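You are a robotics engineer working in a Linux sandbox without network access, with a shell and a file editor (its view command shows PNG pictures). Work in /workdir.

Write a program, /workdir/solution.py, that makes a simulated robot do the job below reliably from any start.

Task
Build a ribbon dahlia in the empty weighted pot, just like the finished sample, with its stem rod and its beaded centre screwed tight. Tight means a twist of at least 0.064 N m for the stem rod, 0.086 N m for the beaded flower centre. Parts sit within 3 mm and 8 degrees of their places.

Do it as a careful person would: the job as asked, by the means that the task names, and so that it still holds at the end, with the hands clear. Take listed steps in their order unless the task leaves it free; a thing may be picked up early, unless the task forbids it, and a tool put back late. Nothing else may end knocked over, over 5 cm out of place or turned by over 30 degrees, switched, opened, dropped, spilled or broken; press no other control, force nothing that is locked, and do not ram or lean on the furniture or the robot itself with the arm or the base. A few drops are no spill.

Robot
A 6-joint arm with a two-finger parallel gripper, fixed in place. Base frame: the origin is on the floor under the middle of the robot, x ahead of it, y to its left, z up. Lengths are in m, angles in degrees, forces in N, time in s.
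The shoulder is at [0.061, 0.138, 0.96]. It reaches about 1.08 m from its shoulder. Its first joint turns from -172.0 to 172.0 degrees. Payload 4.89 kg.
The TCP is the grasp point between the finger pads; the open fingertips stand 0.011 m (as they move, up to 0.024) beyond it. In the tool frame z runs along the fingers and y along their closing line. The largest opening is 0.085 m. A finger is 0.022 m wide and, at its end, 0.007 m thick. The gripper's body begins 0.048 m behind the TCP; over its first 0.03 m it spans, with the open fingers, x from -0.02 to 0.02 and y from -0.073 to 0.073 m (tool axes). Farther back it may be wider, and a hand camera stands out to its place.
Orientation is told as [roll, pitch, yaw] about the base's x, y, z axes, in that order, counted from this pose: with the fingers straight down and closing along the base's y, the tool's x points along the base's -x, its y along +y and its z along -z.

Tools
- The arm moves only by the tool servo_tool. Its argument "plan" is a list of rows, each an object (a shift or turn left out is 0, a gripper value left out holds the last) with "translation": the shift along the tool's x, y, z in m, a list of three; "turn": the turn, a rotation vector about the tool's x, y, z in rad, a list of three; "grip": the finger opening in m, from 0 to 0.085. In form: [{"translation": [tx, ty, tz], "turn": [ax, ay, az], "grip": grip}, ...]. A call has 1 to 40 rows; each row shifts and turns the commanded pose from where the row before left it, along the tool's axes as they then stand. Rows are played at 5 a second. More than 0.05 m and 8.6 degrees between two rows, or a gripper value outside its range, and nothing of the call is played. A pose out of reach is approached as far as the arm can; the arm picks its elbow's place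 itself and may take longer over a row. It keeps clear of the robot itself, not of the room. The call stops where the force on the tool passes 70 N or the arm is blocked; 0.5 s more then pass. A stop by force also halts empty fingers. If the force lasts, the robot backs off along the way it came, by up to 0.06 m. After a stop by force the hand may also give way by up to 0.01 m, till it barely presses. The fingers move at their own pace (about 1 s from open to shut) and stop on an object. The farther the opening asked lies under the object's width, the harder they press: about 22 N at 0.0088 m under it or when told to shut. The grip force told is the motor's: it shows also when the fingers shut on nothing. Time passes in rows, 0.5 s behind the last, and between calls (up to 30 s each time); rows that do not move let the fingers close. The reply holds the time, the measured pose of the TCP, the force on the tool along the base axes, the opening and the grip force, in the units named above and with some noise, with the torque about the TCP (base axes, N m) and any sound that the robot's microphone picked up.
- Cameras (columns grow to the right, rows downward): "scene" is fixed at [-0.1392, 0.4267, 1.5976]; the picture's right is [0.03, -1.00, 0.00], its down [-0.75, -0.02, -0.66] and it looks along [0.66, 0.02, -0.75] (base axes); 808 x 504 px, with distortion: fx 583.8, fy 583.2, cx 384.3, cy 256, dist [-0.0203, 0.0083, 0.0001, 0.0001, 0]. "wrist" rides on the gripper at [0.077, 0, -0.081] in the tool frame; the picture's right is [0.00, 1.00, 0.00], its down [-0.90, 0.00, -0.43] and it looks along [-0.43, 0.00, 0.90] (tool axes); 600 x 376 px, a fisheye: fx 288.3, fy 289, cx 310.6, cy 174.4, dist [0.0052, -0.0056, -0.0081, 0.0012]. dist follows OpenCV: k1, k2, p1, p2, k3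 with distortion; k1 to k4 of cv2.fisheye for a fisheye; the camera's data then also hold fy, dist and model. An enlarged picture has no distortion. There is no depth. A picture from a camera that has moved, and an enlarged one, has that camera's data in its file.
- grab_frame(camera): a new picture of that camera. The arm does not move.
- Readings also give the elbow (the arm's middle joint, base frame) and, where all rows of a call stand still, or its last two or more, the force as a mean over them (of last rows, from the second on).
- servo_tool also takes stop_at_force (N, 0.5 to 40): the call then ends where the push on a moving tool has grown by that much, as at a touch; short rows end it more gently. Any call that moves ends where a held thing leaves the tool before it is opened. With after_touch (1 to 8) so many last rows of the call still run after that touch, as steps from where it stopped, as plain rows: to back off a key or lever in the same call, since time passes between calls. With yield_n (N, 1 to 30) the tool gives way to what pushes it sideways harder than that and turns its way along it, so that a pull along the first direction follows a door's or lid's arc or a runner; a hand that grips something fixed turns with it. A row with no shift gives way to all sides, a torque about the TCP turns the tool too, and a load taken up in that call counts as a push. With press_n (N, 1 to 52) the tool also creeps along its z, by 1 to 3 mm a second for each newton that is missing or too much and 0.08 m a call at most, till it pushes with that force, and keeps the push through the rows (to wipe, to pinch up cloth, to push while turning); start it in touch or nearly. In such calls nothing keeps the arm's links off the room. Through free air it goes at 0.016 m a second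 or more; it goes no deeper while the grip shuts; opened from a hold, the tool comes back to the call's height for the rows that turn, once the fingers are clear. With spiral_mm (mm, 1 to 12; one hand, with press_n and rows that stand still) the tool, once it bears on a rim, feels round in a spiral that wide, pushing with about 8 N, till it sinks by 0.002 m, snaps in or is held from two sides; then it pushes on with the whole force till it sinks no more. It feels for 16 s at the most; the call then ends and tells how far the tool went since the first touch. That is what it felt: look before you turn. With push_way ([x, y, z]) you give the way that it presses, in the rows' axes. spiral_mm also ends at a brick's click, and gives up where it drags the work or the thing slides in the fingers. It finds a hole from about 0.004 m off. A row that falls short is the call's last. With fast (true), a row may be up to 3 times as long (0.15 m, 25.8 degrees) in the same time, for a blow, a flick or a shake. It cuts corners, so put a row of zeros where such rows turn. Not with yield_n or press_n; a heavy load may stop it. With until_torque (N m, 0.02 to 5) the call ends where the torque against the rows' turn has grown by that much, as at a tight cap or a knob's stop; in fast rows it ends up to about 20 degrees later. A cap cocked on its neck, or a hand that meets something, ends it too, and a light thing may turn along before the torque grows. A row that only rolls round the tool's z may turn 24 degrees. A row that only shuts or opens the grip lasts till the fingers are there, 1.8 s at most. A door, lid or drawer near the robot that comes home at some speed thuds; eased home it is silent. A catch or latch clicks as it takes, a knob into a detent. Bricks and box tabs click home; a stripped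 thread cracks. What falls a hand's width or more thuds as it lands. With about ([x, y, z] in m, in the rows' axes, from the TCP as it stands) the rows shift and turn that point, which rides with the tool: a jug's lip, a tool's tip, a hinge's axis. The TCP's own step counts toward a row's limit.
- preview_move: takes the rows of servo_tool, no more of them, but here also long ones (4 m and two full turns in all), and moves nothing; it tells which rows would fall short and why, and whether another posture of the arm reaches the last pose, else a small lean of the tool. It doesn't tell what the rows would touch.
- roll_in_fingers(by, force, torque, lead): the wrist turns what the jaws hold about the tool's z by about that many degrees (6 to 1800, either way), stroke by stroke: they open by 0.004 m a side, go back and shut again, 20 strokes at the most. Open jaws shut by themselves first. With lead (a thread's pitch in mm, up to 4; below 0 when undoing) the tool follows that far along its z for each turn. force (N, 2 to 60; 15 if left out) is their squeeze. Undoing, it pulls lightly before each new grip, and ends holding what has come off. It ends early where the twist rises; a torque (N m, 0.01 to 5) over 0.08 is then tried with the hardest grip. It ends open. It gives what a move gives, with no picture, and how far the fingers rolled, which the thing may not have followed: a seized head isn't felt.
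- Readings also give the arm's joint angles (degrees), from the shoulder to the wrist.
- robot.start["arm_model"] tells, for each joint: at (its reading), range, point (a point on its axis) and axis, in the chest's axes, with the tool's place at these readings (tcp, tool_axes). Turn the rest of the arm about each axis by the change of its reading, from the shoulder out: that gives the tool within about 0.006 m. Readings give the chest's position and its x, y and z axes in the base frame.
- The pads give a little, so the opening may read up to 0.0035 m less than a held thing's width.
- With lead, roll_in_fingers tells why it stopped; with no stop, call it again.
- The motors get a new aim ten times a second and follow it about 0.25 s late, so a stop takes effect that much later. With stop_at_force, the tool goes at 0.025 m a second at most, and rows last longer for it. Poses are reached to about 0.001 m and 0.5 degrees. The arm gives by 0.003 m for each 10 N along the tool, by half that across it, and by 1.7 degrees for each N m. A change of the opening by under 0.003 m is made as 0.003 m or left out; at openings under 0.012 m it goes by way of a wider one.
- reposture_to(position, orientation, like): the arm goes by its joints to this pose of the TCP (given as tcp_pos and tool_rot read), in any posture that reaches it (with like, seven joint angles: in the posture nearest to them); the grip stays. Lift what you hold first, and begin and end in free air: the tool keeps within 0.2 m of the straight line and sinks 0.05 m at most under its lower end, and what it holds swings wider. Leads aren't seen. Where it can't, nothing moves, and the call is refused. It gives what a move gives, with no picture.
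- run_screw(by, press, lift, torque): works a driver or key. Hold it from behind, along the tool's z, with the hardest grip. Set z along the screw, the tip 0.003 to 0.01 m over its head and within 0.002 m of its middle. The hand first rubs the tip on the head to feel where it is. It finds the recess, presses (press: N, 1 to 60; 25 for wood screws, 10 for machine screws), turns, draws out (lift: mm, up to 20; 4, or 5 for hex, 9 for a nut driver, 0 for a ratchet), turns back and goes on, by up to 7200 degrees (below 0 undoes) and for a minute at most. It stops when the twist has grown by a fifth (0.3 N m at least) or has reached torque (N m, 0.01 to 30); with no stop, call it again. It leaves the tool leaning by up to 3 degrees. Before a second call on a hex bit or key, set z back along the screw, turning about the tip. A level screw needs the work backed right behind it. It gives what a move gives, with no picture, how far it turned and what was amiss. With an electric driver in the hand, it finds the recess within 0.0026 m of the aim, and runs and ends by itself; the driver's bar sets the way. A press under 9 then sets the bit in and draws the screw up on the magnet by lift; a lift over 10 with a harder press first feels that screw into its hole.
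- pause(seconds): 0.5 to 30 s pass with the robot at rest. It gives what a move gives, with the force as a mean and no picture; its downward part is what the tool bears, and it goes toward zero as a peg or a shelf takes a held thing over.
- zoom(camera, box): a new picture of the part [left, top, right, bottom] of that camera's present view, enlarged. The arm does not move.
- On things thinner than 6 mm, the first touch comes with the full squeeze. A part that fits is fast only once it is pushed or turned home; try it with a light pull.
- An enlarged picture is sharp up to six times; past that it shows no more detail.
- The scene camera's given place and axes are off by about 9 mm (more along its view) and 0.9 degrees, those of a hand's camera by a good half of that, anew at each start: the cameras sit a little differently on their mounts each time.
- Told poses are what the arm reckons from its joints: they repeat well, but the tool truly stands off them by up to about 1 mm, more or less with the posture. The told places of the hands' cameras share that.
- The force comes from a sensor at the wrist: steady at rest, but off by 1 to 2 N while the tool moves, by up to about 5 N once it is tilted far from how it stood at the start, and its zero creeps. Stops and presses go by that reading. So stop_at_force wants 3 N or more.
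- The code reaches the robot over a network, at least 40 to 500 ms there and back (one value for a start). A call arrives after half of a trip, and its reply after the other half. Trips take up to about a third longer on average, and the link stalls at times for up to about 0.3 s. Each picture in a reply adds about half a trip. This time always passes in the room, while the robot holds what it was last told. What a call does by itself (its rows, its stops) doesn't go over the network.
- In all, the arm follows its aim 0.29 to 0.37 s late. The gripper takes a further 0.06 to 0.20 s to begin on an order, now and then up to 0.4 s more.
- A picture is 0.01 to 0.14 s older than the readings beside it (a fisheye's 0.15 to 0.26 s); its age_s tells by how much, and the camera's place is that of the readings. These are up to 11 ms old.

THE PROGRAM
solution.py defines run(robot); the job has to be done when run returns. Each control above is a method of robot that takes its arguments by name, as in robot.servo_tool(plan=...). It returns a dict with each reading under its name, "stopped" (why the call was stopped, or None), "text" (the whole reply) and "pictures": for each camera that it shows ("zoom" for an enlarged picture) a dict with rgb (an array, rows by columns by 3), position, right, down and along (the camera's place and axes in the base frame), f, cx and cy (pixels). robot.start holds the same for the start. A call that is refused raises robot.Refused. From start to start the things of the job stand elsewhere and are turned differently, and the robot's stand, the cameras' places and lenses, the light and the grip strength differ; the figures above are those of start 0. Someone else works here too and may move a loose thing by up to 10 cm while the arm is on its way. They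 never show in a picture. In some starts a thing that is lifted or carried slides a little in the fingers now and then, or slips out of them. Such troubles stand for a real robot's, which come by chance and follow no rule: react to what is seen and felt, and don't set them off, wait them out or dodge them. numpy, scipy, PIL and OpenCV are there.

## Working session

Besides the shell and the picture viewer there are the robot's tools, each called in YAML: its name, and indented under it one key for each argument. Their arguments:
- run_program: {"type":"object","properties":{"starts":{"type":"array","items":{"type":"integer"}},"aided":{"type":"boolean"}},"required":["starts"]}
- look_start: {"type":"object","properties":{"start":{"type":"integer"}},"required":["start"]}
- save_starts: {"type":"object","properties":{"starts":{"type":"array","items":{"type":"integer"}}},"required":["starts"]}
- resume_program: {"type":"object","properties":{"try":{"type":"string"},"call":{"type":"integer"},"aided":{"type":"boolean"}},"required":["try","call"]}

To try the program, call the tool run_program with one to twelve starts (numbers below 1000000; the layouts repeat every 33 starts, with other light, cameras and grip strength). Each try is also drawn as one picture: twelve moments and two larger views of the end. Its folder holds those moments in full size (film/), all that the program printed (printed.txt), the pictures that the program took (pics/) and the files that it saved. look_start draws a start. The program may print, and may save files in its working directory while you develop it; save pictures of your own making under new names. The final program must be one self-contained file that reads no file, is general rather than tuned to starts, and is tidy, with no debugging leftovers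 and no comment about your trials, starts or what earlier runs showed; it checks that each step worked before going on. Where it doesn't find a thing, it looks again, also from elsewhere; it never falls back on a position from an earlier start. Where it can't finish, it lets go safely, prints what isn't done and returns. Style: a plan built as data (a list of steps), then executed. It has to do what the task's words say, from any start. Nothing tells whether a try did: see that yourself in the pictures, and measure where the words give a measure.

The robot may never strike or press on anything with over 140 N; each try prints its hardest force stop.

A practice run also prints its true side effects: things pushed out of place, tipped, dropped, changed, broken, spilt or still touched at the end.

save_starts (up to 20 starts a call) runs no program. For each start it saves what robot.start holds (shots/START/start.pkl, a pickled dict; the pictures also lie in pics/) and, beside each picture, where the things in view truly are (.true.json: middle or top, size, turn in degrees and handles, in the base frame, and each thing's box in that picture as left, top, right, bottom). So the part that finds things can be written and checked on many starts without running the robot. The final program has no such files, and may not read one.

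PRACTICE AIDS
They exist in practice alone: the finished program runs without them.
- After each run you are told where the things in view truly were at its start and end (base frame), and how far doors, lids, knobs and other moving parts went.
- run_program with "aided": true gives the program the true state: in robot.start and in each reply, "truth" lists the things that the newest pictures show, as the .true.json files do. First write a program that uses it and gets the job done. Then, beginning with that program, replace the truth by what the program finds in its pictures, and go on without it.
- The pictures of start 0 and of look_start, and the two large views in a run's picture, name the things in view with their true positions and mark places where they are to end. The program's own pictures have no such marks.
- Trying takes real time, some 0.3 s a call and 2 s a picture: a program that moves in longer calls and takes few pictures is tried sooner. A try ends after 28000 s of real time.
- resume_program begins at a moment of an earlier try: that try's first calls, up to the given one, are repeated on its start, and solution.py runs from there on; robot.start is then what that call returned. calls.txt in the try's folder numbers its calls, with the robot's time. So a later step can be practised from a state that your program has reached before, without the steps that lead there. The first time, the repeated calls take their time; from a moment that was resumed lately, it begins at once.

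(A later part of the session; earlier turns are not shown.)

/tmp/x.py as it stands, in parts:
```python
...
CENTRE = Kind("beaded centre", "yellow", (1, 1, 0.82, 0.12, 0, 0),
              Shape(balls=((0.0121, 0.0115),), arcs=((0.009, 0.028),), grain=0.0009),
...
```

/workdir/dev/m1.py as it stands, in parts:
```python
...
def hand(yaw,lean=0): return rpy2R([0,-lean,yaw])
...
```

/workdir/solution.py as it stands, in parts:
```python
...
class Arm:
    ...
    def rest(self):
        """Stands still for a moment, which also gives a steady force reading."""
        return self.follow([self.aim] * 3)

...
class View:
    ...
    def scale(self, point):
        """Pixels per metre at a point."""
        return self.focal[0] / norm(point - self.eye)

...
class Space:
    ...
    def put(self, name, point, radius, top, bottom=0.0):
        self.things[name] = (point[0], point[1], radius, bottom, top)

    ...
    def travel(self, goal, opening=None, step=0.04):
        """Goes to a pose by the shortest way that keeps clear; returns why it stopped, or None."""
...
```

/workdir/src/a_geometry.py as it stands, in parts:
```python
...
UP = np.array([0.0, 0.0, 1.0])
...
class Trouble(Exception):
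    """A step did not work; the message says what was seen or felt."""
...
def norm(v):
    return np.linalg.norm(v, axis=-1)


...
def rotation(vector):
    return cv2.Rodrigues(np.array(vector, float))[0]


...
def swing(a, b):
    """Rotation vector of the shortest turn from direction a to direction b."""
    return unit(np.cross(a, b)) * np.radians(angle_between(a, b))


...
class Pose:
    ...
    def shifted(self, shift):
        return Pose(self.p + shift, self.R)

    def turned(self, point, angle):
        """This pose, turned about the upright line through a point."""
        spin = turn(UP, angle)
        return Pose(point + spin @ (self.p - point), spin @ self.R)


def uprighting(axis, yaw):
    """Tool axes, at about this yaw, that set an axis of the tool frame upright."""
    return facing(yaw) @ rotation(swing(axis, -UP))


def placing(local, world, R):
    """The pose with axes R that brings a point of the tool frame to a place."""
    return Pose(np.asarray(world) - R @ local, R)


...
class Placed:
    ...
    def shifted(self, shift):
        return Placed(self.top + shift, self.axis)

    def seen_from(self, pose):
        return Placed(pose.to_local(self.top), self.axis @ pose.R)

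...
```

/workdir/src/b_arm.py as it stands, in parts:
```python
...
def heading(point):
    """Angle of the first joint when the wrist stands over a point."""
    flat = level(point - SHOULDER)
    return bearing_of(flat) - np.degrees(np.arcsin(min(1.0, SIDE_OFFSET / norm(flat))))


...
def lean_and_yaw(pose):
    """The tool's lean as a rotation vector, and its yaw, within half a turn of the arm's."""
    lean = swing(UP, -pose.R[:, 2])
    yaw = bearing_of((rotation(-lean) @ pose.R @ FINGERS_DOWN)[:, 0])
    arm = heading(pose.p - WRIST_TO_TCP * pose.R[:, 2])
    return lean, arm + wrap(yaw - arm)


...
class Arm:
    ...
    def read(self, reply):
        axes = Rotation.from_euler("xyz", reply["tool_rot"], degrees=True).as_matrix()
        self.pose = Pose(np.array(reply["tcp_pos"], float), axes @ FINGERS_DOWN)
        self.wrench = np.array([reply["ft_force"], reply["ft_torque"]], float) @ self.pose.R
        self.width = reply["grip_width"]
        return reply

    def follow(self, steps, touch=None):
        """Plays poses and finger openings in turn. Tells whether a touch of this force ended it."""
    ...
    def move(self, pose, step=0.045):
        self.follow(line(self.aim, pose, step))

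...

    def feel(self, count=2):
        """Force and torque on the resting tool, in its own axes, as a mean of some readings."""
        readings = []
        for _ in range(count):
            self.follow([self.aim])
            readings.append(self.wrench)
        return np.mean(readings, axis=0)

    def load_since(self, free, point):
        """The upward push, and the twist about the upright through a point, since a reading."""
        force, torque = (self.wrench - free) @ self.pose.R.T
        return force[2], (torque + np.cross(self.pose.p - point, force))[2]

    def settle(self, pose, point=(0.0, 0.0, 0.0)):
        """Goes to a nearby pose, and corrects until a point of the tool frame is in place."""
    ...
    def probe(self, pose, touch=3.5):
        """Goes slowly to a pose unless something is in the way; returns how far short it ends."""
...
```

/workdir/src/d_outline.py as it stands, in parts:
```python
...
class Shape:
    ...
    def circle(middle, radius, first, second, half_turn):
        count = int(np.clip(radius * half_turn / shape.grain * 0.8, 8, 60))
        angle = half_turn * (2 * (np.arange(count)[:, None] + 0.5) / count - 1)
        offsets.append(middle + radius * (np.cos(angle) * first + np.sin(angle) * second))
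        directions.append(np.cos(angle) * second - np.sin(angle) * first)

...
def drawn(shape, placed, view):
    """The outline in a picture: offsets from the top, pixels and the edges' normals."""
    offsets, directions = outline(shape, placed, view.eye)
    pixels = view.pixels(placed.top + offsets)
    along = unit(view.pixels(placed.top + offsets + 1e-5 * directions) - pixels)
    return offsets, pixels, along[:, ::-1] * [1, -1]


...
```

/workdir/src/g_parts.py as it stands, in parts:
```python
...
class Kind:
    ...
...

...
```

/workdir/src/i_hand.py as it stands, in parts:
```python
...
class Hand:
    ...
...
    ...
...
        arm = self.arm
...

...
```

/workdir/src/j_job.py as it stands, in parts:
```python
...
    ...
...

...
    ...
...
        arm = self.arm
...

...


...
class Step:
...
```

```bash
        middles, radii = body_balls(pose, opening)
        return float(np.concatenate([self.gaps(middles) - radii, self.gaps(pose.to_world(self.load))]).min())

    def fits(self, pose, opening, but=(), room=0.008):
        """Whether the hand can work at a pose; its fingers may come down among the low things."""
        middles, radii = body_balls(pose, opening)
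        return (reachable(pose) and (self.gaps(middles, ("floor", *but)) - radii).min() > room
                and (middles[4:, 2] - radii[4:]).min() > self.floor - 0.025)

    def best(self, choices, opening, room=0.012):
        """The first of some poses that the arm reaches with room to spare."""
        for pose in choices:
            if reachable(pose) and self.clearance(pose, opening) > room:
                return pose
        raise Trouble("the arm cannot get there")

    def shortfall(self, way, opening):
        """By how much a way comes nearer to things than it should."""
        ends = [(pose.p, min(self.clearance(pose, opening), 0.025)) for pose in (way[0], way[-1])]
        worst = 0.0
        for start, end in zip(way, way[1:]):
            for pose in line(start, end, step=0.015, angle=10.0)[:-1]:
                if not reachable(pose, spare=-0.004):
                    return np.inf
                wanted = min([0.025] + [gap - 0.003 + 0.15 * norm(pose.p - p) for p, gap in ends])
                worst = max(worst, wanted - self.clearance(pose, opening))
        return worst

    def raised(self, pose, height, inward=0.0):
        """A pose at least so high, drawn toward the robot as far as the arm's reach needs."""
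        back = -unit(level(pose.p - SHOULDER))
        via = Pose(level(pose.p) + max(height, pose.p[2]) * UP + inward * back, pose.R)
        for _ in range(60):
            if reachable(via, spare=-0.002):
                break
            via = via.shifted(0.005 * back)
        return via

    def ways(self, start, goal):
        """Ways from one pose to another, the shortest first."""
        ways = [[start, goal]]
        low, high = sorted((start.p[2], goal.p[2]))
        heights = [low + 0.05, high, high + 0.04, high + 0.1, self.floor + 0.25, self.floor + 0.35]
        for height, inward in product(heights, (0.0, 0.08, 0.2)):
            first, second = self.raised(start, height, inward), self.raised(goal, height, inward)
            middle = line(first, second, step=0.01)
            middle = middle[len(middle) // 2]
            ways += [[start, first, goal], [start, second, goal], [start, middle, goal],
                     [start, first, second, goal]]
        return sorted(ways, key=lambda way: sum(norm(b.p - a.p) for a, b in zip(way, way[1:])))

    def travel(self, goal, opening=None, step=0.04):
        """Goes to a pose by the shortest way that keeps clear."""
        arm = self.arm
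        widest = arm.width if opening is None else max(arm.width, opening)
        tried = []
        for way in self.ways(arm.aim, goal):
            tried.append((self.shortfall(way, widest), way))
            if tried[-1][0] <= 0:
                break
        short, way = min(tried, key=lambda entry: entry[0])
        if short > 0.015:
            raise Trouble("no clear way leads there")
        steps = []
        for start, end in zip(way, way[1:]):
            steps += line(start, end, step)
        if opening is not None and opening != arm.opening:
            steps.insert(len(steps) if opening > arm.opening else 0, opening)
        arm.follow(steps + [goal, goal])


def viewpoints(target, distance, turned=0.0):
    """Poses that have the target ahead of the fingers, the most upright first."""
    outward = heading(target)
    for lean, more in product((0, 5, 10, 15, 20, 26, 32), (0.0, 0.03)):
        R = turn(toward(outward + 90), -lean) @ facing(outward + turned)
        yield placing([0, 0, distance + more], target, R)

E
python - <<'E'
def sub(f,a,b):
    s=open(f).read(); assert a in s,(f,a); open(f,'w').write(s.replace(a,b))
sub('/workdir/src/b_arm.py','def reachable(pose):','def reachable(pose, spare=0.0):')
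sub('/workdir/src/b_arm.py','< MAX_STRETCH\n','< MAX_STRETCH - spare\n')
E
cat > src/g_parts.py <<'E'

# --------------------------------------------------------------------------- the parts

@dataclass(frozen=True)
class Kind:
    """A kind of part: how it looks and how the fingers take it."""
    name: str
    colour: str
    shares: tuple      # of its colour, in the BANDS round its axis
    shape: Shape
    height: float      # of its hub
    radius: float      # over its petals or leaves
    widths: tuple      # least and greatest finger opening when it is held
    bearing: float     # how far under its top the middle line of the pads crosses its axis
    depth: float       # how far under its top the fingertips may come

    @property
    def opening(self):
        return min(FULL_OPENING, self.widths[1] + (0.006 if self.widths[1] < 0.02 else 0.011))

    def overlap(self, lean):
        """How far the fingertips reach past the bearing point when they lean against the axis."""
        corner = FINGER_HALF_WIDTH * abs(np.sin(np.radians(lean)))
        return (self.depth - self.bearing - corner) / np.cos(np.radians(lean))

    def grasp(self, placed, yaw, lean):
        """The pose that takes the part; yaw and lean count from the part's own axis."""
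        R = rotation(swing(UP, placed.axis)) @ facing(yaw, lean)
        pad = fingertip(np.mean(self.widths)) - self.overlap(lean)
        return placing([0, 0, pad], placed.below(self.bearing), R)

    def bulk(self, placed):
        """Points round the room that the part takes up."""
        first, second = across(placed.axis)
        rim = [self.radius * (np.cos(a) * first + np.sin(a) * second) for a in np.arange(12) * np.pi / 6]
        depths = np.linspace(0, self.height, 2 + int(self.height / 0.03))
        return np.array([placed.below(depth) + offset for depth in depths for offset in rim])


def hub(radius, shown):
    """A tube whose outside shows down to some depth."""
    return Shape(rims=((radius, 0.0002), (0.00322, 0.0007)), arcs=((radius, shown),),
                 sides=((radius, 0.002, shown - 0.001),))


def ring(name, colour, outer_shares, *sizes):
    return Kind(f"{name} petal ring", colour, (0, 0.15, 0.8, 1, *outer_shares), hub(0.00798, 0.0107),
                0.013, *sizes)


def stem(length, base):
    """The rod's tip and shaft, down to the top of a hub of some radius."""
    cuts = np.linspace(0.001, length - 0.006, 2 + int(length / 0.05))
    return Shape(rims=((0.0019, 0.0), (base, length)), arcs=((ROD_RADIUS, 0.0083),),
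                 sides=tuple((ROD_RADIUS, *ends) for ends in zip(cuts, cuts[1:])), grain=0.0006)


BENCH_GUESS, BOARD, LOW_THINGS = 0.76, 0.018, 0.062
POT_RADIUS, POT_HEIGHT, POT_SHARES = 0.053, 0.052, (0, 0, 0, 0, 0, 0, 0, 0.03, 0.68, 0.17, 0.02)
INSERT = Shape(rims=((0.008, 0.0), (0.004, 0.0)))
FLOWER_RADIUS, FLOWER_HEIGHT = 0.068, 0.198
PITCH, THREAD = 0.001, 0.006
ROD_RADIUS, ROD_STANDS, FOOT_RADIUS, FOOT_DEPTH = 0.003, 0.176, 0.0093, 0.162
ROD_SHAPE = replace(stem(FOOT_DEPTH, FOOT_RADIUS), arcs=((FOOT_RADIUS, ROD_STANDS),), grain=0.0007)
HUB_WIDTHS = (0.0125, 0.0175)

ROD = Kind("stem rod", "yellow", (1, 0.75, 0.22, 0, 0, 0), ROD_SHAPE,
           0.184, FOOT_RADIUS, (0.003, 0.009), 0.016, 0.034)
ROD_BY_FOOT = replace(ROD, widths=(0.015, 0.022), bearing=0.166, depth=0.175)
SLEEVE = Kind("stem sleeve", "green", (0.93, 0.7, 0.2, 0.02, 0, 0), hub(0.00646, 0.0216),
              0.022, 0.0065, (0.0095, 0.0155), 0.0, 0.014)
COLLAR = Kind("leaf collar", "green", (0.9, 0.87, 0.5, 0.38, 0.34, 0.29, 0.22, 0.16), hub(0.00696, 0.0136),
              0.014, 0.052, (0.0105, 0.0165), 0.0, 0.008)
CALYX = Kind("calyx", "green", (0.85, 1, 1, 0.9, 0.45, 0.02, 0), Shape(rims=hub(0.00796, 0.0).rims),
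             0.015, 0.024, (0.036, 0.05), 0.001, 0.011)
LARGEST = ring("largest", "purple", (1, 1, 1, 1, 0.8, 0.21, 0), 0.066, HUB_WIDTHS, 0.0, 0.0085)
LARGE = ring("large", "purple", (1, 1, 1, 0.95, 0.39, 0.02, 0), 0.057, HUB_WIDTHS, 0.0, 0.0075)
MEDIUM = ring("medium", "pink", (1, 1, 0.98, 0.53, 0.06, 0), 0.047, HUB_WIDTHS, 0.0, 0.0062)
SMALL = ring("small", "pink", (1, 0.98, 0.5, 0.05, 0), 0.038, (0.062, 0.079), -0.007, 0.007)
SMALLEST = replace(ring("smallest", "beige", (), 0.0265, (0.043, 0.056), -0.005, 0.009),
                   shares=(0.5, 0.45, 0.95, 1, 0.85, 0.28, 0.02, 0.01))
CENTRE = Kind("beaded centre", "yellow", (1, 1, 0.82, 0.12, 0, 0),
              Shape(balls=((0.0121, 0.0115),), arcs=((0.009, 0.028),), grain=0.0009),
              0.028, 0.0125, (0.02, 0.027), 0.0115, 0.0185)
KINDS = (ROD, SLEEVE, COLLAR, CALYX, LARGEST, LARGE, MEDIUM, SMALL, SMALLEST, CENTRE)

E
cat > src/h_bench.py <<'E'

# --------------------------------------------------------------------------- finding things

SURVEYS = ((0.63, (-26, 0, 26)), (0.56, (-45, -15, 15, 45)), (0.45, (-90, -60, -30, 0, 30, 60, 90)))
SURVEY_BOX = (170, 0, 450, 280)
# Views of the pot's insert: turn, outward lean, sideways lean, and the insert's place in the tool frame.
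MOUNT_VIEWS = ((0, 0, 0, (0, 0, 0.14)), (-55, 0, 0, (0, 0.04, 0.13)), (-110, 0, 0, (0, 0, 0.06)),
               (0, 5, 22, (0, 0, 0.09)), (0, 0, 0, (0, 0, 0.05)), (55, 0, 0, (0, -0.04, 0.13)),
               (110, 0, 0, (0, 0, 0.06)), (0, 5, -22, (0, 0, 0.09)), (0, 28, 0, (0, 0, 0.09)))
MAY_MOVE = 0.12
GOOD_SUPPORT = 0.6


@dataclass(frozen=True)
class Sighting:
    """A part on the bench, and the colours round it."""
    placed: Placed
    colours: ColourMap


def distinct(spots):
    """The places of scored spots, the best first, without those that repeat a better one."""
    places = []
    for _, place in sorted(spots, key=lambda spot: spot[0]):
        if all(norm(level(place - other)) > 0.025 for other in places):
            places.append(place)
    return places


class Bench:
    """Finds the pot, the sample and the parts with the hand camera."""

    def __init__(self, robot, arm, camera, space):
        self.arm, self.camera, self.space = arm, camera, space
        self.height, self.pot, self.cast = BENCH_GUESS, None, None
        self.views, self.leads = [], {}
        self.bearing = self.bearing_of_petals([View(picture) for picture in robot.start["pictures"].values()])

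    def bearing_of_petals(self, views):
        """Where, seen from the robot, some pictures show purple and pink on the bench."""
        bearings, radii = np.meshgrid(np.arange(-150, 151, 0.5), np.arange(0.3, 1.1, 0.005))
        grid = level(SHOULDER) + radii[..., None] * np.stack(
            [np.cos(np.radians(bearings)), np.sin(np.radians(bearings)), 0 * bearings], axis=-1)
        grid[..., 2] = self.part_level
        maps = [ColourMap(view) for view in views]
        found = [bearings[sum(colours.shows(colour, grid)[0] for colours in maps) > 0.9]
                 for colour in ("purple", "pink")]
        middles = [np.median(some) for some in found if len(some) > 10]
        return float(np.mean(middles)) if middles else heading(self.arm.pose.p)

    @property
    def part_level(self):
        return self.height + BOARD + 0.011

    def survey(self, attempt):
        """Takes pictures of the whole bench; later attempts look from other and more places."""
        radius, offsets = SURVEYS[min(attempt, len(SURVEYS) - 1)]
        if bearing_of(self.arm.pose.p) > self.bearing:
            offsets = offsets[::-1]
        self.views, self.leads = [], {}
        for offset in offsets:
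            bearing = self.bearing + offset
            place = level(SHOULDER) + radius * toward(bearing) + (self.height + 0.47) * UP
            self.space.travel(Pose(place, facing(bearing, 6)), FULL_OPENING)
            self.views += [self.camera.wide(), self.camera.zoom(SURVEY_BOX)]
        self.cast = np.median([unit(grey_of(view.rgb)) for view in self.views[1::2]], axis=0)

    def surveyed(self):
        """Colour maps of the survey, each with the middle of the bench that it shows."""
        for view in self.views:
            view = View(view.picture, view.tool, self.camera.mount)
            yield ColourMap(view), level(view.eye) + 0.25 * unit(level(view.axes[:, 2]))

    def spot_pots(self):
        """Notes the sample as an obstacle; returns the places where the other pot may stand."""
        top = self.height + POT_HEIGHT
        empty, planted = [], []
        for colours, middle in self.surveyed():
            for misfit, place in colours.spots("clay", POT_SHARES, middle + top * UP, 0.42):
                inside = sum(colours.bands(colour, Placed(place, UP))[:7].mean() for colour in ("green", "purple"))
                ours = inside < 0.02 if self.pot is None else norm(place - self.pot) < MAY_MOVE
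                (empty if ours else planted).append((misfit, place))
        empty = distinct(empty)
        for place in distinct([spot for spot in planted if spot[0] < 0.35
                               and all(norm(spot[1] - other) > 0.08 for other in empty[:1])])[:1]:
            self.space.put("sample", place, (FLOWER_RADIUS + 0.01, 0.0, top + FLOWER_HEIGHT))
        return empty

    def spot_parts(self, kind, colours, middle, span):
        """Scored places in one picture where a part of this kind may lie."""
        rivals = [other for other in KINDS if other.colour == kind.colour]
        spots = []
        for misfit, place in colours.spots(kind.colour, kind.shares, level(middle) + self.part_level * UP, span):
            if norm(level(place - SHOULDER)) < 1.08 and not self.space.hides(colours.view.eye, place):
                fits = {other: colours.misfit(other.colour, other.shares, Placed(place, UP)) for other in rivals}
                spots.append((misfit + fits[kind] - min(fits.values()), place))
        return spots

    def leads_for(self, kind):
        """Where the survey shows parts of a kind, the likeliest first."""
        if kind not in self.leads:
            self.leads[kind] = distinct([spot for colours, middle in self.surveyed()
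                                         for spot in self.spot_parts(kind, colours, middle, 0.42)])[:4]
        return self.leads[kind]

    def look_at(self, target, distance, turned=0.0):
        self.space.travel(self.space.best(viewpoints(target, distance, turned), FULL_OPENING), FULL_OPENING)

    def measure_mount(self, place):
        """Finds the pot's insert near a place, and from many sides the camera's true mount."""
        self.look_at(place, 0.14)
        spots = ColourMap(self.camera.wide()).spots("clay", POT_SHARES, place, MAY_MOVE + POT_RADIUS)
        if not spots:
            raise Trouble("the pot is not where it was seen")
        start = insert = distinct(spots)[0]
        outward, sightings, misses = heading(start), [], 0
        for turned, lean, sideways, local in MOUNT_VIEWS:
            poses = [placing(np.array(local), insert, turn(toward(outward), sideways)
                             @ turn(toward(outward + 90), -lean - more) @ facing(outward + turned))
                     for more in (0, 5, 10, 15, 20)]
            poses = [pose for pose in poses if self.space.fits(pose, FULL_OPENING, room=0.02)]
            if not poses:
                continue
            self.space.travel(poses[0])
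            view, guess = self.camera.close_up(insert, 0.035), Placed(insert, UP)
            placed, support = locate([view], INSERT, [guess], 0.022, near_to(guess, 0.02, 0.5))
            if support > GOOD_SUPPORT + 0.05:
                sightings.append((view, view.pixels(placed.top)))
                self.camera.mount, insert, scatter = measured_mount(sightings, start)
            else:
                misses += 1
            if misses > 2:
                break
        if len(sightings) < 6 or scatter > 0.0003:
            self.camera.mount = np.zeros(6)
            raise Trouble("the views of the pot's insert do not agree")
        self.pot, self.height = insert, insert[2] - POT_HEIGHT
        self.space.floor = self.height + LOW_THINGS
        self.space.put("flower", insert, (POT_RADIUS, 0.0, insert[2]))

    def two_views(self, target, distance, points, margin, sides):
        views = []
        for turned in sides:
            self.look_at(target, distance, turned)
            views.append(self.camera.close_up(points, margin))
        return views

    def inspect(self, kind, place, colours, sides):
        """The exact place and axis of a part of this kind at a spot, or None."""
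        top = place + (kind.height - 0.011) * UP
        if kind is ROD:
            views = self.two_views(top, 0.06, [top, place], 0.022, sides)
            guesses = [Placed(top, UP)]
        else:
            views = self.two_views(place, 0.085, place, 0.03, sides)
            guesses = [Placed(top, axis) for axis in axes_round(UP, 66, 11)]
        placed, support = locate(views, kind.shape, guesses, 0.02)
        if support < GOOD_SUPPORT or not 0.008 < placed.top[2] - self.height < kind.height + 0.045:
            return None
        if kind is not ROD:
            plane = Placed(placed.below(0.003), placed.axis)
            fits = {other: colours.misfit(other.colour, other.shares, plane)
                    for other in KINDS if other.colour == kind.colour}
            if fits[kind] > min(0.55, min(fits.values()) + 0.05):
                return None
        return Placed(placed.top, UP) if placed.tilt < (1.5 if kind is ROD else 4.0) else placed

    def find(self, kind, attempt):
        """Looks for a part where it was last seen, then round there, then over the whole bench."""
        sides = ((-35, 35), (-55, 10), (-10, 55))[attempt % 3]
        for surveys in range(len(SURVEYS) + 1):
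            if surveys:
                self.survey(surveys - 1)
            leads, rejected = self.leads_for(kind), []
            while leads:
                for _ in range(2):
                    self.look_at(leads[0] + (0.173 if kind is ROD else 0.0) * UP,
                                 0.06 if kind is ROD else 0.085, sides[0])
                    colours = ColourMap(self.camera.wide(), self.cast)
                    spots = [(misfit + norm(place - leads[0]), place)
                             for misfit, place in self.spot_parts(kind, colours, leads[0], MAY_MOVE + kind.radius)
                             if all(norm(place - other) > 0.015 for other in rejected)]
                    if not spots:
                        break
                    place = distinct(spots)[0]
                    placed = self.inspect(kind, place, colours, sides)
                    if placed:
                        leads[0] = place
                        return Sighting(placed, colours)
                    rejected.append(place)
                leads.pop(0)
        raise Trouble(f"no {kind.name} is to be seen")

E
cat > src/i_hand.py <<'E'

# --------------------------------------------------------------------------- handling

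class Hand:
    """Takes parts up, knows how they sit in the fingers, and puts them down again."""

    def __init__(self, arm, camera, space, bench):
        self.arm, self.camera, self.space, self.bench = arm, camera, space, bench
        self.kind = self.held = self.origin = None

    def holds(self, kind, held):
        self.kind, self.held = kind, held
        self.space.load = kind.bulk(held) if kind else np.zeros((0, 3))

    def clutter(self, kind, sighting, pose):
        """How much of the room for the open fingers is taken by other things, from 0 to 1."""
        x, y = np.meshgrid(np.linspace(-0.012, 0.012, 9), kind.opening / 2 + np.linspace(0, 0.01, 5))
        x, y = np.vstack([x, x]), np.vstack([y, -y])
        tips = pose.to_world(np.stack([x, y, 0 * x + fingertip(kind.opening)], axis=-1))
        board_top = self.bench.height + BOARD
        taken = sighting.colours.shows("any", tips)[0]
        on_board = sighting.colours.shows("board", level(tips) + board_top * UP)[0]
        return float(np.mean(taken + 3 * on_board * (tips[..., 2] < board_top + 0.001)))

    def choose_grasp(self, kind, sighting, usable, attempt):
        """The easiest yaw and lean of the fingers that also let the part be put in its place."""
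        placed = sighting.placed
        outward, choices = heading(placed.top), []
        for turned, lean in product(range(-150, 151, 10), range(-45, 46, 5)):
            if kind.overlap(lean) > 0.0035:
                pose = kind.grasp(placed, outward + turned, lean)
                slant, closing = angle_between(pose.R[:, 2], -UP), abs(pose.R[2, 1])
                cost = (abs(lean) / 25 + (slant / 45) ** 4 + 3 * closing + abs(turned - 50 * (attempt % 2)) / 200
                        + (0 if kind is ROD else 3 * self.clutter(kind, sighting, pose)))
                choices.append((cost, outward + turned, lean, pose))
        for _, yaw, lean, pose in sorted(choices, key=lambda choice: choice[0]):
            lowest = pose.p[2] + (fingertip(kind.widths[0]) * pose.R[2, 2] - FINGER_HALF_WIDTH * abs(pose.R[2, 0])
                                  - kind.opening / 2 * abs(pose.R[2, 1]))
            if (lowest > self.bench.height + 0.0015 and usable(placed.seen_from(pose), pose)
                    and all(self.space.fits(near, kind.opening, but=("rod",))
                            for near in (pose, pose.shifted(0.02 * UP), pose.shifted(-0.05 * pose.R[:, 2])))):
                return yaw, lean
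        raise Trouble(f"the fingers cannot get at the {kind.name}")

    def seen_again(self, kind, placed, guesses, reach, belief):
        """One more close picture of a part whose place is nearly known."""
        view = self.camera.close_up([placed.top, placed.below(kind.height)], 0.016 + reach / 2)
        return locate([view], kind.shape, guesses, reach, belief)

    def take(self, kind, sighting, usable, attempt):
        """Grips a part and lifts it over the low things; returns the pose in which it was gripped."""
        arm, placed = self.arm, sighting.placed
        yaw, lean = self.choose_grasp(kind, sighting, usable, attempt)
        pose = kind.grasp(placed, yaw, lean)
        above = pose.shifted(-0.05 * pose.R[:, 2])
        self.space.things.pop("rod", None)
        self.space.travel(above, kind.opening)
        arm.settle(above, placed.seen_from(pose).top)
        seen, support = self.seen_again(kind, placed, [placed], 0.004, near_to(placed, 0.0005, 1))
        if support < GOOD_SUPPORT - 0.15 or norm(seen.top - placed.top) > 0.003:
            raise Trouble(f"the {kind.name} is no longer where it was")
        if arm.probe(pose) > max(0.0015, kind.overlap(lean) - 0.004):
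            arm.move(above)
            raise Trouble(f"the fingers met something before they were round the {kind.name}")
        arm.grip(0.0)
        if not kind.widths[0] <= arm.width <= kind.widths[1]:
            width = arm.width
            arm.grip(kind.opening)
            arm.move(above)
            raise Trouble(f"the fingers closed to {1000 * width:.0f} mm, which is not the {kind.name}")
        gripped, held = arm.pose, placed.seen_from(arm.pose)
        self.origin = placed
        self.holds(kind, Placed(held.top * [1, 0, 1], unit(held.axis * [1, 0, 1])))
        self.lift()
        return gripped

    def lift(self):
        arm = self.arm
        rise = max(0.02, self.space.floor + 0.005 - arm.aim.to_world(self.space.load)[:, 2].min())
        clear, high = arm.aim.shifted(0.02 * UP), self.space.raised(arm.aim, arm.aim.p[2] + rise)
        arm.follow(line(arm.aim, clear, step=0.007) + line(clear, high, step=0.015))

    def check_hold(self):
        """Measures how the part sits in the fingers; returns how far its lower end has moved."""
        kind, pose, before = self.kind, self.arm.pose, self.held
        if self.arm.width < kind.widths[0] - 0.002:
            raise Slipped(f"the {kind.name} is no longer in the fingers")
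        loose = 4.0 if kind.widths[0] > 0.03 else 1.0

        def belief(placed):
            local = placed.seen_from(pose)
            return np.concatenate([(local.top - before.top) / [0.0015, 0.0003 * loose, 0.0015],
                                   (local.axis - before.axis) / np.radians([3, 0.5 * loose, 3])])

        placed = before.carried_to(pose)
        swings = (0, -3, 3, -6, 6, -10, 10) if kind is ROD else (0, -10, 10, -20, 20)
        guesses = [Placed(placed.top, turn(pose.R[:, 1], angle) @ placed.axis) for angle in swings]
        seen, support = self.seen_again(kind, placed, guesses, 0.008, belief)
        if support < GOOD_SUPPORT - 0.2:
            return 0.0
        self.holds(kind, seen.seen_from(pose))
        return float(norm(seen.below(kind.height) - placed.below(kind.height)))

    def pose_for(self, bottom, yaw, kind=None, held=None):
        """The pose that holds a part upright, with its lower end at a place."""
        kind, held = kind or self.kind, held or self.held
        return placing(held.below(kind.height), bottom, uprighting(held.axis, yaw))

    def let_go(self):
        self.arm.grip(self.kind.opening)
        self.holds(None, None)

    def put_back(self):
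        """Sets the held part down as it lay, and leaves it."""
        arm, kind, origin = self.arm, self.kind, self.origin
        R = rotation(swing(UP, origin.axis)) @ uprighting(self.held.axis, self.yaw_at_origin)
        pose = placing(self.held.top, origin.top, R)
        self.space.travel(self.space.raised(pose, pose.p[2] + 0.06))
        arm.move(pose.shifted(0.02 * UP), step=0.015)
        arm.probe(pose.shifted(-0.005 * UP))
        self.let_go()
        arm.move(arm.aim.shifted(-0.05 * arm.aim.R[:, 2]))

E
cat > src/j_job.py <<'E'

# --------------------------------------------------------------------------- the job

class Builder:
    """The steps of the job. Each checks its result and raises Trouble where that is wrong."""

    def __init__(self, robot):
        self.arm = Arm(robot)
        self.camera = HandCamera(robot, self.arm)
        self.space = Space(self.arm, BENCH_GUESS + LOW_THINGS)
        self.bench = Bench(robot, self.arm, self.camera, self.space)
        self.hand = Hand(self.arm, self.camera, self.space, self.bench)
        self.attempt = 0
        self.stack = []        # the kinds that are on the pot, from the rod upward
        self.leaves = None     # the bearing of the last collar's leaves
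        self.wound = 0.0       # how far the newest screwed part has been turned

    # ----- where things are on the pot

    @property
    def tip(self):
        return self.bench.pot + ROD_STANDS * UP

    @property
    def seat(self):
        """The top of the highest part on the rod."""
        return self.tip + (sum(kind.height for kind in self.stack[1:]) - FOOT_DEPTH) * UP

    def screwed(self, kind):
        """Where the rod or the centre stands, as far as it has been screwed down."""
        rest = max(0.0, THREAD - PITCH * self.wound / 360)
        return Placed(self.tip + (rest + (0.0 if kind is not CENTRE else CENTRE.height - 0.009)) * UP, UP)

    def note_flower(self, middle=None):
        """Takes the pot to stand under a point, and keeps the arm clear of what is on it."""
        if middle is not None:
            self.bench.pot = level(middle) + self.bench.pot[2] * UP
        cylinders, bottom = [(POT_RADIUS, 0.0, self.bench.pot[2])], self.tip[2] - FOOT_DEPTH
        for kind in self.stack:
            if kind is ROD:
                cylinders.append((ROD_RADIUS, 0.0, self.tip[2] + THREAD))
            else:
                cylinders.append((kind.radius, bottom, bottom + max(kind.height + THREAD, 0.024)))
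                bottom += kind.height
        self.space.put("flower", self.bench.pot, *cylinders)

    # ----- bringing a part to the pot

    def mouth(self, kind):
        """Where a part's lower end meets what it goes on."""
        return self.bench.pot if kind is ROD else self.tip

    def way_down(self, kind, held):
        """How far under its mouth a part's lower end is lowered in the fingers."""
        if kind in (ROD, CENTRE):
            return 0.007
        palm = PALM - 0.007 + held.below(kind.height)[2]
        return max(kind.height, min(self.tip[2] - self.seat[2] - 0.009, palm))

    def yaws(self, kind, held, leaves=None):
        """The yaws at which the hand can lower a part into its place, the best first."""
        mouth, outward = self.mouth(kind), heading(self.bench.pot)
        if leaves is not None:
            wanted = self.leaves - bearing_of(uprighting(held.axis, 0.0) @ leaves)
            yaws = sorted((outward + wrap(wanted + half - outward) for half in (0, 180)),
                          key=lambda yaw: abs(yaw - outward))
        elif kind in (ROD, CENTRE):
            yaws = outward + np.arange(140, -141, -10)
        else:
            yaws = outward + np.array(sorted(range(-150, 151, 15), key=abs))
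        for yaw in yaws:
            ends = [self.hand.pose_for(mouth + rise * UP, yaw, kind, held)
                    for rise in (HOVER + 0.004, -self.way_down(kind, held))]
            if all(self.space.fits(pose, kind.opening, but=("flower",), room=0.015) for pose in ends):
                yield yaw

    def fetch(self, kind):
        """Finds a part and takes it up; returns the way its leaves point in the hand, if any."""
        sighting = self.bench.find(kind, self.attempt)
        leaves = None
        if kind is COLLAR:
            placed = sighting.placed
            leaves = sighting.colours.long_way(kind.colour, Placed(placed.below(0.006), placed.axis), kind.radius)
            if COLLAR not in self.stack:
                self.leaves = bearing_of(leaves)

        def usable(held, pose):
            yaws = self.yaws(kind, held, None if leaves is None else leaves @ pose.R)
            return len(list(islice(yaws, 5))) >= (5 if kind in (ROD, CENTRE) else 1)

        gripped = self.hand.take(kind, sighting, usable, self.attempt)
        return None if leaves is None else leaves @ gripped.R

    def sight_mouth(self, yaw):
        """Holds the part beside the pot, and measures where the pot stands now."""
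        kind, hand = self.hand.kind, self.hand
        mouth = self.mouth(kind)
        near_side = np.sign(toward(yaw + 90) @ (self.arm.pose.p - mouth)) or 1.0
        poses = []
        for lean, side in product((0, 5, 10, 15, 20), (near_side, -near_side)):
            bottom = mouth + side * (1.3 * kind.radius + 0.035) * toward(yaw + 90) + (HOVER + 0.004) * UP
            R = turn(toward(heading(mouth) + 90), -lean) @ uprighting(hand.held.axis, yaw)
            poses.append(placing(hand.held.below(kind.height), bottom, R))
        self.space.travel(self.space.best(poses, self.arm.width, room=0.01))
        guess = Placed(mouth, UP)
        if kind is ROD:
            shape, points = INSERT, [mouth]
        else:
            base = FOOT_RADIUS if self.stack[-1] is ROD else self.stack[-1].shape.rims[0][0]
            shape, points = stem(mouth[2] - self.seat[2], base), [mouth, self.seat]
        view = self.camera.close_up(points, 0.018)

        def belief(placed):
            return np.concatenate([(placed.top - mouth) / [0.005, 0.005, 0.00002],
                                   (placed.axis - UP) / np.radians(0.05)])

        placed, support = locate([view], shape, [guess], 0.008, belief)
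        if support < GOOD_SUPPORT - 0.15:
            raise Trouble("the pot is not where it was")
        self.note_flower(placed.top)

    def line_up(self, yaw):
        """Holds the part's lower end just over its mouth, going by how it sits in the fingers."""
        hand, arm = self.hand, self.arm
        over = self.mouth(hand.kind) + HOVER * UP
        self.space.travel(hand.pose_for(over, yaw))
        for _ in range(3):
            moved = hand.check_hold()
            arm.settle(hand.pose_for(over, yaw), hand.held.below(hand.kind.height))
            if moved < 0.002:
                break

    def offer(self, leaves=None):
        """Lowers the held part onto its mouth; returns how far under the mouth its end came."""
        hand, arm, kind = self.hand, self.arm, self.hand.kind
        yaw = next(self.yaws(kind, hand.held, leaves), None)
        if yaw is None:
            raise Trouble(f"the arm cannot hold the {kind.name} over the pot in this grip")
        self.sight_mouth(yaw)
        self.line_up(yaw)
        bottom = hand.held.below(kind.height)
        arm.probe(arm.aim.shifted(-(HOVER + self.way_down(kind, hand.held)) * UP))
        return self.mouth(kind)[2] - arm.pose.to_world(bottom)[2]

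    def withdraw(self):
        """Rises straight up until the fingers and what they hold are over the flower."""
        arm = self.arm
        lowest = arm.aim.to_world(np.vstack([self.space.load, [0, 0, 0.03]]))[:, 2].min()
        top = self.screwed(self.stack[-1]).top[2] if CENTRE in self.stack else self.mouth(self.hand.kind)[2]
        arm.move(arm.aim.shifted(max(0.0, top + 0.012 - lowest) * UP), step=0.02)

    def see_on_pot(self, kind, top):
        """Looks from two sides at a part on the pot; returns how far over its place it sits."""
        target = self.tip + max(0.0, top[2] - self.tip[2]) * UP
        points = [top, top - kind.height * UP]
        views = self.bench.two_views(target, 0.05, points, 0.018, (-35, 35))
        guess = Placed(top, UP)
        placed, support = locate(views, kind.shape, [guess], 0.01, near_to(guess, 0.01, 0.3))
        if support < GOOD_SUPPORT - 0.15:
            raise Trouble(f"the {kind.name} is not to be seen in its place")
        self.note_flower(placed.top)
        return placed.top[2] - top[2]

    # ----- turning

    def turn_held(self, free, angle):
        """Turns the gripped part clockwise about the pot's axis; returns the twist against that."""
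        self.arm.follow(arc(self.arm.aim, self.bench.pot, -angle))
        return self.arm.load_since(free, self.bench.pot)[1]

    def press(self, free, force):
        """Presses the gripped part down with about this force."""
        arm, sunk = self.arm, 0.0
        while sunk < 0.012:
            missing = force - arm.load_since(free, self.bench.pot)[0]
            if missing < 1.0:
                break
            step = float(np.clip(0.0004 * missing, 0.001, 0.003))
            arm.move(arm.aim.shifted(-step * UP))
            sunk += step
        return sunk

    def sweep(self, kind, leans, widest):
        """The lean, first yaw and angle of the longest turning stroke round a part on the pot."""
        placed, outward, strokes = self.screwed(kind), heading(self.bench.pot), []
        for lean in leans:
            free = [self.space.fits(kind.grasp(placed, outward + turned, lean), kind.opening, but=("flower",),
                                    room=0.015) for turned in range(-widest, widest + 1, 10)]
            for run, in ndimage.find_objects(ndimage.label(free)[0]):
                strokes.append((lean, outward - widest + 10 * (run.stop - 1), 10 * (run.stop - run.start - 1)))
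        lean, yaw, angle = max(strokes, key=lambda stroke: stroke[2] - 2 * stroke[0], default=(0, 0, 0))
        if angle < 20:
            raise Trouble(f"the arm cannot turn the {kind.name}")
        return lean, yaw, angle

    def screw(self, kind, leans, widest, push, torque, strokes):
        """Turns a part clockwise, stroke by stroke, until it resists with a torque; tells if it did."""
        arm = self.arm
        lean, yaw, angle = self.sweep(kind, leans, widest)
        start = kind.grasp(self.screwed(kind), yaw, lean)
        self.space.travel(start.shifted(-0.06 * start.R[:, 2]), kind.opening)
        if arm.probe(start) > 0.003:
            raise Trouble(f"the fingers met something before they were round the {kind.name}")
        twist = 0.0
        for _ in range(strokes(angle)):
            start = kind.grasp(self.screwed(kind), yaw, lean)
            arm.settle(start)
            free = arm.feel()
            arm.grip(0.0)
            if not kind.widths[0] <= arm.width <= kind.widths[1]:
                arm.grip(kind.opening)
                raise Trouble(f"the fingers did not close on the {kind.name}")
            sunk, turned, twist = self.press(free, push), 0.0, 0.0
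            while turned < angle and twist < torque:
                to_go = 360 * THREAD / PITCH - self.wound
                piece = min(angle - turned, 4.0 if twist > SNUG else float(np.clip(to_go - 150, 12, 140)))
                twist = self.turn_held(free, piece)
                turned, self.wound = turned + piece, self.wound + piece
                if twist >= torque:
                    arm.wrench = arm.feel(3)
                    twist = arm.load_since(free, self.bench.pot)[1]
            left = twist
            for _ in range(6):
                if left > 2 * SNUG:
                    left = self.turn_held(free, -3.0)
            arm.follow([arm.aim.shifted(sunk * UP), kind.opening])
            if twist >= torque:
                break
            arm.follow(arc(arm.aim, self.bench.pot, yaw - lean_and_yaw(arm.aim)[1]))
        arm.move(arm.aim.shifted(-0.06 * arm.aim.R[:, 2]), step=0.02)
        return twist >= torque

    # ----- the steps

    def find_pot(self):
        self.bench.pot = None
        self.bench.survey(self.attempt)
        places = self.bench.spot_pots()
        if not places:
            raise Trouble("no empty pot is to be seen")
        for place in self.bench.leads_for(ROD)[:1]:
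            self.space.put("rod", place, (0.03, 0.0, self.bench.height + BOARD + ROD_STANDS))
        self.bench.measure_mount(places[0])
        self.bench.spot_pots()
        self.bench.leads = {}
        for kind in KINDS:
            self.bench.leads_for(kind)

    def start_thread(self, kind):
        """Sets the rod or the centre on its thread, and turns it until a light pull shows it fast."""
        arm, hand = self.arm, self.hand
        if hand.kind is None:
            self.fetch(kind)
        for _ in range(3):
            depth = self.offer()
            if depth > 0.0065:
                self.withdraw()
                continue
            yaws = list(self.yaws(kind, hand.held))
            first = lean_and_yaw(arm.aim)[1]
            angle = 10 * (len(yaws) - 1)
            free = arm.feel()
            sunk = self.press(free, 5.0)
            self.turn_held(free, angle)
            pressed = arm.aim
            arm.move(pressed.shifted((sunk + 0.003) * UP), step=0.002)
            arm.wrench = arm.feel()
            pull = -arm.load_since(free, self.bench.pot)[0]
            print("depth", depth, "sunk", sunk, "pull", pull, "angle", angle)
            if pull > 1.2:
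                arm.move(pressed.shifted((sunk - 0.0005) * UP), step=0.002)
                hand.let_go()
                self.wound = angle
                self.stack.append(kind)
                self.note_flower()
                self.withdraw()
                return
            self.withdraw()
        raise Trouble(f"the thread of the {kind.name} does not take")

    def screw_down(self, kind):
        self.see_on_pot(kind, self.screwed(kind).top)
        turns = 360 * (THREAD / PITCH + 1) - self.wound
        self.screw(kind, (0, 5, 10, 15, 20), 140, 5.0, SNUG, lambda angle: max(1, int(np.ceil(turns / angle))))
        self.wound = 360 * THREAD / PITCH
        high = self.see_on_pot(kind, self.screwed(kind).top)
        if high > 0.002:
            self.wound -= 360 * high / PITCH
            raise Trouble(f"the {kind.name} still stands {1000 * high:.1f} mm high")

    def tighten(self, kind, torque):
        grip, leans = (ROD_BY_FOOT, (35,)) if kind is ROD else (kind, (0, 5, 10, 15, 20))
        if not self.screw(grip, leans, 60, 11.0, torque, lambda angle: 8):
            raise Trouble(f"the {kind.name} does not come tight")

    def slide_on(self, kind):
        """Threads a part on the rod, lets it slide to its seat, and looks that it is there."""
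        hand = self.hand
        if hand.kind is None:
            self.held_leaves = self.fetch(kind)
        for _ in range(4):
            wanted = self.way_down(kind, hand.held)
            depth = self.offer(self.held_leaves)
            print("  depth %.1f of %.1f" % (depth * 1e3, wanted * 1e3))
            if depth > min(wanted - 0.003, kind.height + 0.004):
                break
            self.withdraw()
        else:
            raise Trouble(f"the {kind.name} does not go on the rod")
        hand.let_go()
        self.withdraw()
        high = self.see_on_pot(kind, self.seat + kind.height * UP)
        if abs(high) > 0.003:
            raise Trouble(f"the {kind.name} sits {1000 * high:.1f} mm off its place")
        self.stack.append(kind)
        self.note_flower()
        self.bench.leads_for(kind)[:1] = []
        if kind is COLLAR:
            self.leaves += 90

    def finish(self):
        high = self.see_on_pot(CENTRE, self.screwed(CENTRE).top)
        self.space.travel(self.space.raised(self.arm.aim, self.tip[2] + 0.12, 0.2))
        if abs(high) > 0.003:
            raise Trouble(f"the {CENTRE.name} sits {1000 * high:.1f} mm off its place")

    def recover(self, trouble):
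        """Gets ready for another attempt."""
        arm, hand = self.arm, self.hand
        if isinstance(trouble, Slipped) and hand.kind:
            place = arm.pose.to_world(hand.held.top)
            self.bench.leads_for(hand.kind)[:1] = [level(place) + self.bench.part_level * UP]
            hand.let_go()


PALM, HOVER, SNUG = 0.048, 0.015, 0.035


def arc(pose, point, angle):
    """Poses along a turn about the upright line through a point."""
    rolls = norm(level(pose.p - point)) + norm(level(pose.R[:, 2])) < 1e-6
    count = max(1, int(np.ceil(abs(angle) / (20.0 if rolls else 8.0))))
    return [pose.turned(point, angle * (k + 1) / count) for k in range(count)]


@dataclass(frozen=True)
class Step:
    name: str
    action: object
    details: tuple = ()


ATTEMPTS = 5
PLAN = [
    Step("find the empty pot", Builder.find_pot),
    Step("stand the stem rod in the pot", Builder.start_thread, (ROD,)),
    Step("screw the stem rod down", Builder.screw_down, (ROD,)),
    Step("tighten the stem rod", Builder.tighten, (ROD, 0.13)),
    *(Step(f"slide the {kind.name} on the rod", Builder.slide_on, (kind,))
      for kind in (SLEEVE, COLLAR, SLEEVE, COLLAR, CALYX, LARGEST, LARGE, MEDIUM, SMALL, SMALLEST)),
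    Step("set the beaded centre on the rod", Builder.start_thread, (CENTRE,)),
    Step("screw the beaded centre down", Builder.screw_down, (CENTRE,)),
    Step("tighten the beaded centre", Builder.tighten, (CENTRE, 0.14)),
    Step("look the flower over and clear the hand", Builder.finish),
]


def run(robot):
    builder = Builder(robot)
    for number, step in enumerate(PLAN):
        for builder.attempt in range(ATTEMPTS):
            try:
                step.action(builder, *step.details)
                break
            except Trouble as trouble:
                print(f"{step.name}: {trouble}")
                builder.recover(trouble)
        else:
            print("Not done:", "; ".join(later.name for later in PLAN[number:]))
            return
    print("The dahlia is built.")
E
sed -i 's/^from itertools import product/from itertools import islice, product/' src/a_geometry.py
cat src/*.py > /tmp/x.py && python -c "import sys; sys.path.insert(0,'/tmp'); import x" && wc -l /tmp/x.py
```

```text
1549 /tmp/x.py
```

```bash
cd /workdir && python - <<'E'
def sub(f,a,b):
    s=open(f).read(); assert a in s,(f,a); open(f,'w').write(s.replace(a,b))
f='src/i_hand.py'
sub(f,'''        self.space.things.pop("rod", None)
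        self.space.travel(above''','''        self.space.travel(above''')
sub(f,'''        gripped, held = arm.pose, placed.seen_from(arm.pose)
        self.origin = placed
''','''        held = placed.seen_from(arm.pose)
        self.origin, self.gripped = placed, arm.pose
        self.space.things.pop("rod", None)
''')
sub(f,'''        self.lift()
        return gripped
''','''        self.lift()
''')
sub(f,'''lifts it over the low things; returns the pose in which it was gripped."""''','''lifts it over the low things."""''')
sub(f,'self.kind = self.held = self.origin = None','self.kind = self.held = self.origin = self.gripped = None')
sub(f,'''        arm, kind, origin = self.arm, self.kind, self.origin
        R = rotation(swing(UP, origin.axis)) @ uprighting(self.held.axis, self.yaw_at_origin)
        pose = placing(self.held.top, origin.top, R)
''','''        arm, R = self.arm, self.gripped.R
        pose = placing(self.held.top, self.origin.top, rotation(swing(R @ self.held.axis, self.origin.axis)) @ R)
''')
sub(f,'''        arm.move(arm.aim.shifted(-0.05 * arm.aim.R[:, 2]))
''','''        arm.move(arm.aim.backed(0.05))
''')
sub(f,'pose.shifted(-0.05 * pose.R[:, 2])','pose.backed(0.05)')
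sub('src/a_geometry.py','''    def turned(self, point, angle):''','''    def backed(self, distance):
        """This pose, drawn back along the fingers."""
        return self.shifted(-distance * self.R[:, 2])

    def turned(self, point, angle):''')
sub('src/h_bench.py','''                        leads[0] = place
''','''                        leads[0] = place
                        if kind is ROD:
                            self.space.put("rod", placed.top, (ROD_RADIUS, 0.0, placed.top[2]))
''')
f='src/b_arm.py'
sub(f,'''    def feel(self, count=2):
        """Force and torque on the resting tool, in its own axes, as a mean of some readings."""
        readings = []
        for _ in range(count):
            self.follow([self.aim])
            readings.append(self.wrench)
        return np.mean(readings, axis=0)
''','''    def feel(self, count=2):
        """Steadies the force and torque, kept in the tool's axes, by more readings at rest."""
        readings = []
        for _ in range(count):
            self.follow([self.aim])
            readings.append(self.wrench)
        self.wrench = np.mean(readings, axis=0)
        return self.wrench
''')
f='src/j_job.py'
sub(f,'''        gripped = self.hand.take(kind, sighting, usable, self.attempt)
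        return None if leaves is None else leaves @ gripped.R
''','''        self.hand.take(kind, sighting, usable, self.attempt)
        return None if leaves is None else leaves @ self.hand.gripped.R
''')
sub(f,'''            return len(list(islice(yaws, 5))) >= (5 if kind in (ROD, CENTRE) else 1)''','''            wanted = 9 if kind in (ROD, CENTRE) else 1
            return len(list(islice(yaws, wanted))) == wanted''')
sub(f,'''                    arm.wrench = arm.feel(3)
''','''                    arm.feel(3)
''')
sub(f,'''            arm.wrench = arm.feel()
''','''            arm.feel()
''')
sub(f,'''        start = kind.grasp(self.screwed(kind), yaw, lean)
        self.space.travel(start.shifted(-0.06 * start.R[:, 2]), kind.opening)
        if arm.probe(start) > 0.003:
            raise Trouble(f"the fingers met something before they were round the {kind.name}")
        twist = 0.0
        for _ in range(strokes(angle)):
            start = kind.grasp(self.screwed(kind), yaw, lean)
            arm.settle(start)
''','''        middle = kind.grasp(self.screwed(kind), yaw - angle / 2, lean)
        self.space.travel(middle.backed(0.055), kind.opening)
        if arm.probe(middle) > 0.003:
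            raise Trouble(f"the fingers met something before they were round the {kind.name}")
        twist = 0.0
        for _ in range(strokes(angle)):
            self.swing_to(yaw)
            arm.settle(kind.grasp(self.screwed(kind), yaw, lean))
''')
sub(f,'''            arm.follow(arc(arm.aim, self.bench.pot, yaw - lean_and_yaw(arm.aim)[1]))
        arm.move(arm.aim.shifted(-0.06 * arm.aim.R[:, 2]), step=0.02)
''','''        self.swing_to(yaw - angle / 2)
        arm.move(arm.aim.backed(0.055), step=0.02)
''')
sub(f,'''    def press(self, free, force):''','''    def swing_to(self, yaw):
        """Turns the open hand round the pot's axis."""
        self.arm.follow(arc(self.arm.aim, self.bench.pot, yaw - lean_and_yaw(self.arm.aim)[1]))

    def press(self, free, force):''')
sub(f,'''                self.note_flower()
                self.withdraw()
                return''','''                self.note_flower()
                self.swing_to(first - angle / 2)
                arm.move(arm.aim.backed(0.055), step=0.02)
                return''')
E
cat > dev/spy.py <<'E'

# ---- development harness
import time as _time, pickle as _pickle, traceback as _tb, sys as _sys
_T={'truth':[], 'time':0,'n':0}; _IM=[]; _LOG=[]
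def _r(v,k=1e3,d=1): return (np.round(np.asarray(v)*k,d)+0).tolist()
class _Robot:
    def __init__(s,r): s.r=r; s.start=r.start; s.Refused=r.Refused
    def __getattr__(s,n):
        def f(**k):
            _T['n']+=1
            o=getattr(s.r,n)(**k)
            if o.get('truth'): _T['truth']=o['truth']
            if 'time' in o: _T['time']=o['time']
            for p in o.get('pictures',{}).values(): p['call']=_T['n']
            extra=[l for l in o['text'].split('\n') if 'sound' in l.lower() or 'heard' in l.lower()]
            if o.get('stopped') or extra: print('    [%d t%.0f]'%(_T['n'],_T['time']),(o.get('stopped') or '')[:70],extra,o.get('tcp_pos'),o.get('ft_force'),o.get('grip_width'))
            return o
        return f
_locate=locate
def locate(views,shape,guesses,reach,belief=None):
    pl,su=_locate(views,shape,guesses,reach,belief)
    who=_sys._getframe(1).f_code.co_name
    if who=='seen_again': who=_sys._getframe(2).f_code.co_name
    tr=''
    if _T['truth']:
        t=min(_T['truth'],key=lambda t:norm((np.array(t['centre'])-pl.top)*[1,1,0.3]))
        tr='| %s d%s z%s tilt %s'%(t['name'][:12],_r((np.array(t['centre'])-pl.top)[:2]),t['foot_top_z'],t['tilt'])
    if who!='measure_mount' or su<0.75: print('   %3d %-11s t%.0f su %.2f top %s tilt %.1f off %s'%(len(_IM),who,_T['time'],su,_r(pl.top),pl.tilt,_r(pl.top-guesses[0].top)),tr)
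    _LOG.append((who,[(v.picture['call'],v.tool.p,v.tool.R,v.eye,v.axes) for v in views],pl.top,pl.axis,su))
    for v in views:
        px=drawn(shape,pl,v)[1]; lo,hi=px.min(0),px.max(0); c=(lo+hi)/2; h=max((hi-lo).max()*0.6,0.016*v.scale(pl.top)); k=200/(2*h)
        M=np.array([[k,0,100-k*c[0]],[0,k,100-k*c[1]]]); im=cv2.warpAffine(cv2.GaussianBlur(v.rgb,(0,0),max(0.3,0.4/k)),M,(200,200))
        for p in px[::2]:
            q=M@[*p,1]; cv2.circle(im,(int(q[0]*16),int(q[1]*16)),10,(0,255,255),-1,cv2.LINE_AA,4)
        cv2.putText(im,'%d %s %.2f'%(len(_IM),who[:9],su),(2,12),0,0.42,(255,255,0),1,cv2.LINE_AA); _IM.append(im)
    return pl,su
def _wrap(cls,name,show):
    g=getattr(cls,name)
    def f(s,*a,**k):
        r=g(s,*a,**k); show(s,a,r); return r
    setattr(cls,name,f)
_wrap(Hand,'choose_grasp',lambda s,a,r:print('   grasp',a[0].name,'turned %.0f lean %d'%(r[0]-heading(a[1].placed.top),r[1])))
_wrap(Hand,'lift',lambda s,a,r:print('   lifted width',s.arm.width,'held',_r(s.held.top),_r(s.held.axis,1,2)))
_wrap(Bench,'measure_mount',lambda s,a,r:print('   mount',_r(s.camera.mount[:3]),_r(np.degrees(s.camera.mount[3:]),1,2),'pot',_r(s.pot),'bearing',s.bearing,{k:_r(v[0][:2],1,3) for k,v in s.space.things.items()}))
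_TW=[]
_wrap(Builder,'turn_held',lambda s,a,r:_TW.append('%.0f:%.0f/%.0f'%(a[1],r*1e3,s.arm.load_since(a[0],s.bench.pot)[0])))
def _flush(s,a,r):
    if _TW: print('    wound %.0f'%s.wound,' '.join(_TW)); _TW.clear()
_wrap(Builder,'swing_to',_flush)
def _announce(step):
    def f(b,*d):
        print('== %s (call %d, t %.0f)'%(step.name,_T['n'],_T['time'])); step.action(b,*d)
    return Step(step.name,f,step.details)
PLAN=[_announce(s) for s in PLAN]
_run=run
def run(robot):
    import builtins, io
    out=open('log.txt','w'); _p=builtins.print; short=[]
    def pr(*a,**k):
        line_=' '.join(str(x) for x in a); out.write(line_+'\n'); out.flush()
        if not line_.startswith((' ','==','depth')): _p('t%.0f'%_T['time'],line_[:160])
    globals()['print']=pr
    try: _run(_Robot(robot))
    except Exception: pr(_tb.format_exc()); _p(_tb.format_exc()[-600:])
    _pickle.dump(_LOG,open('log.pkl','wb'))
    for n in range(0,len(_IM),60):
        ims=_IM[n:n+60]; ims+=[ims[0]*0]*(-len(ims)%10)
        cv2.imwrite('fits%d.jpg'%(n//60),np.vstack([np.hstack(ims[i:i+10]) for i in range(0,len(ims),10)])[:,:,::-1])
E
cat > build.sh <<'E'
#!/bin/sh
cd /workdir
if [ "$1" = spy ]; then cat src/*.py dev/spy.py > solution.py; else cat src/*.py > solution.py; fi
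python -c "import ast,sys; ast.parse(open('solution.py').read())" && wc -l solution.py
E
chmod +x build.sh; ./build.sh spy; python -m pyflakes solution.py 2>&1 | head; df -h /workdir | tail -1
```

```text
1628 solution.py
python3.13: No module named pyflakes
/dev/vda        252G  2.5G   79G   3% /
```

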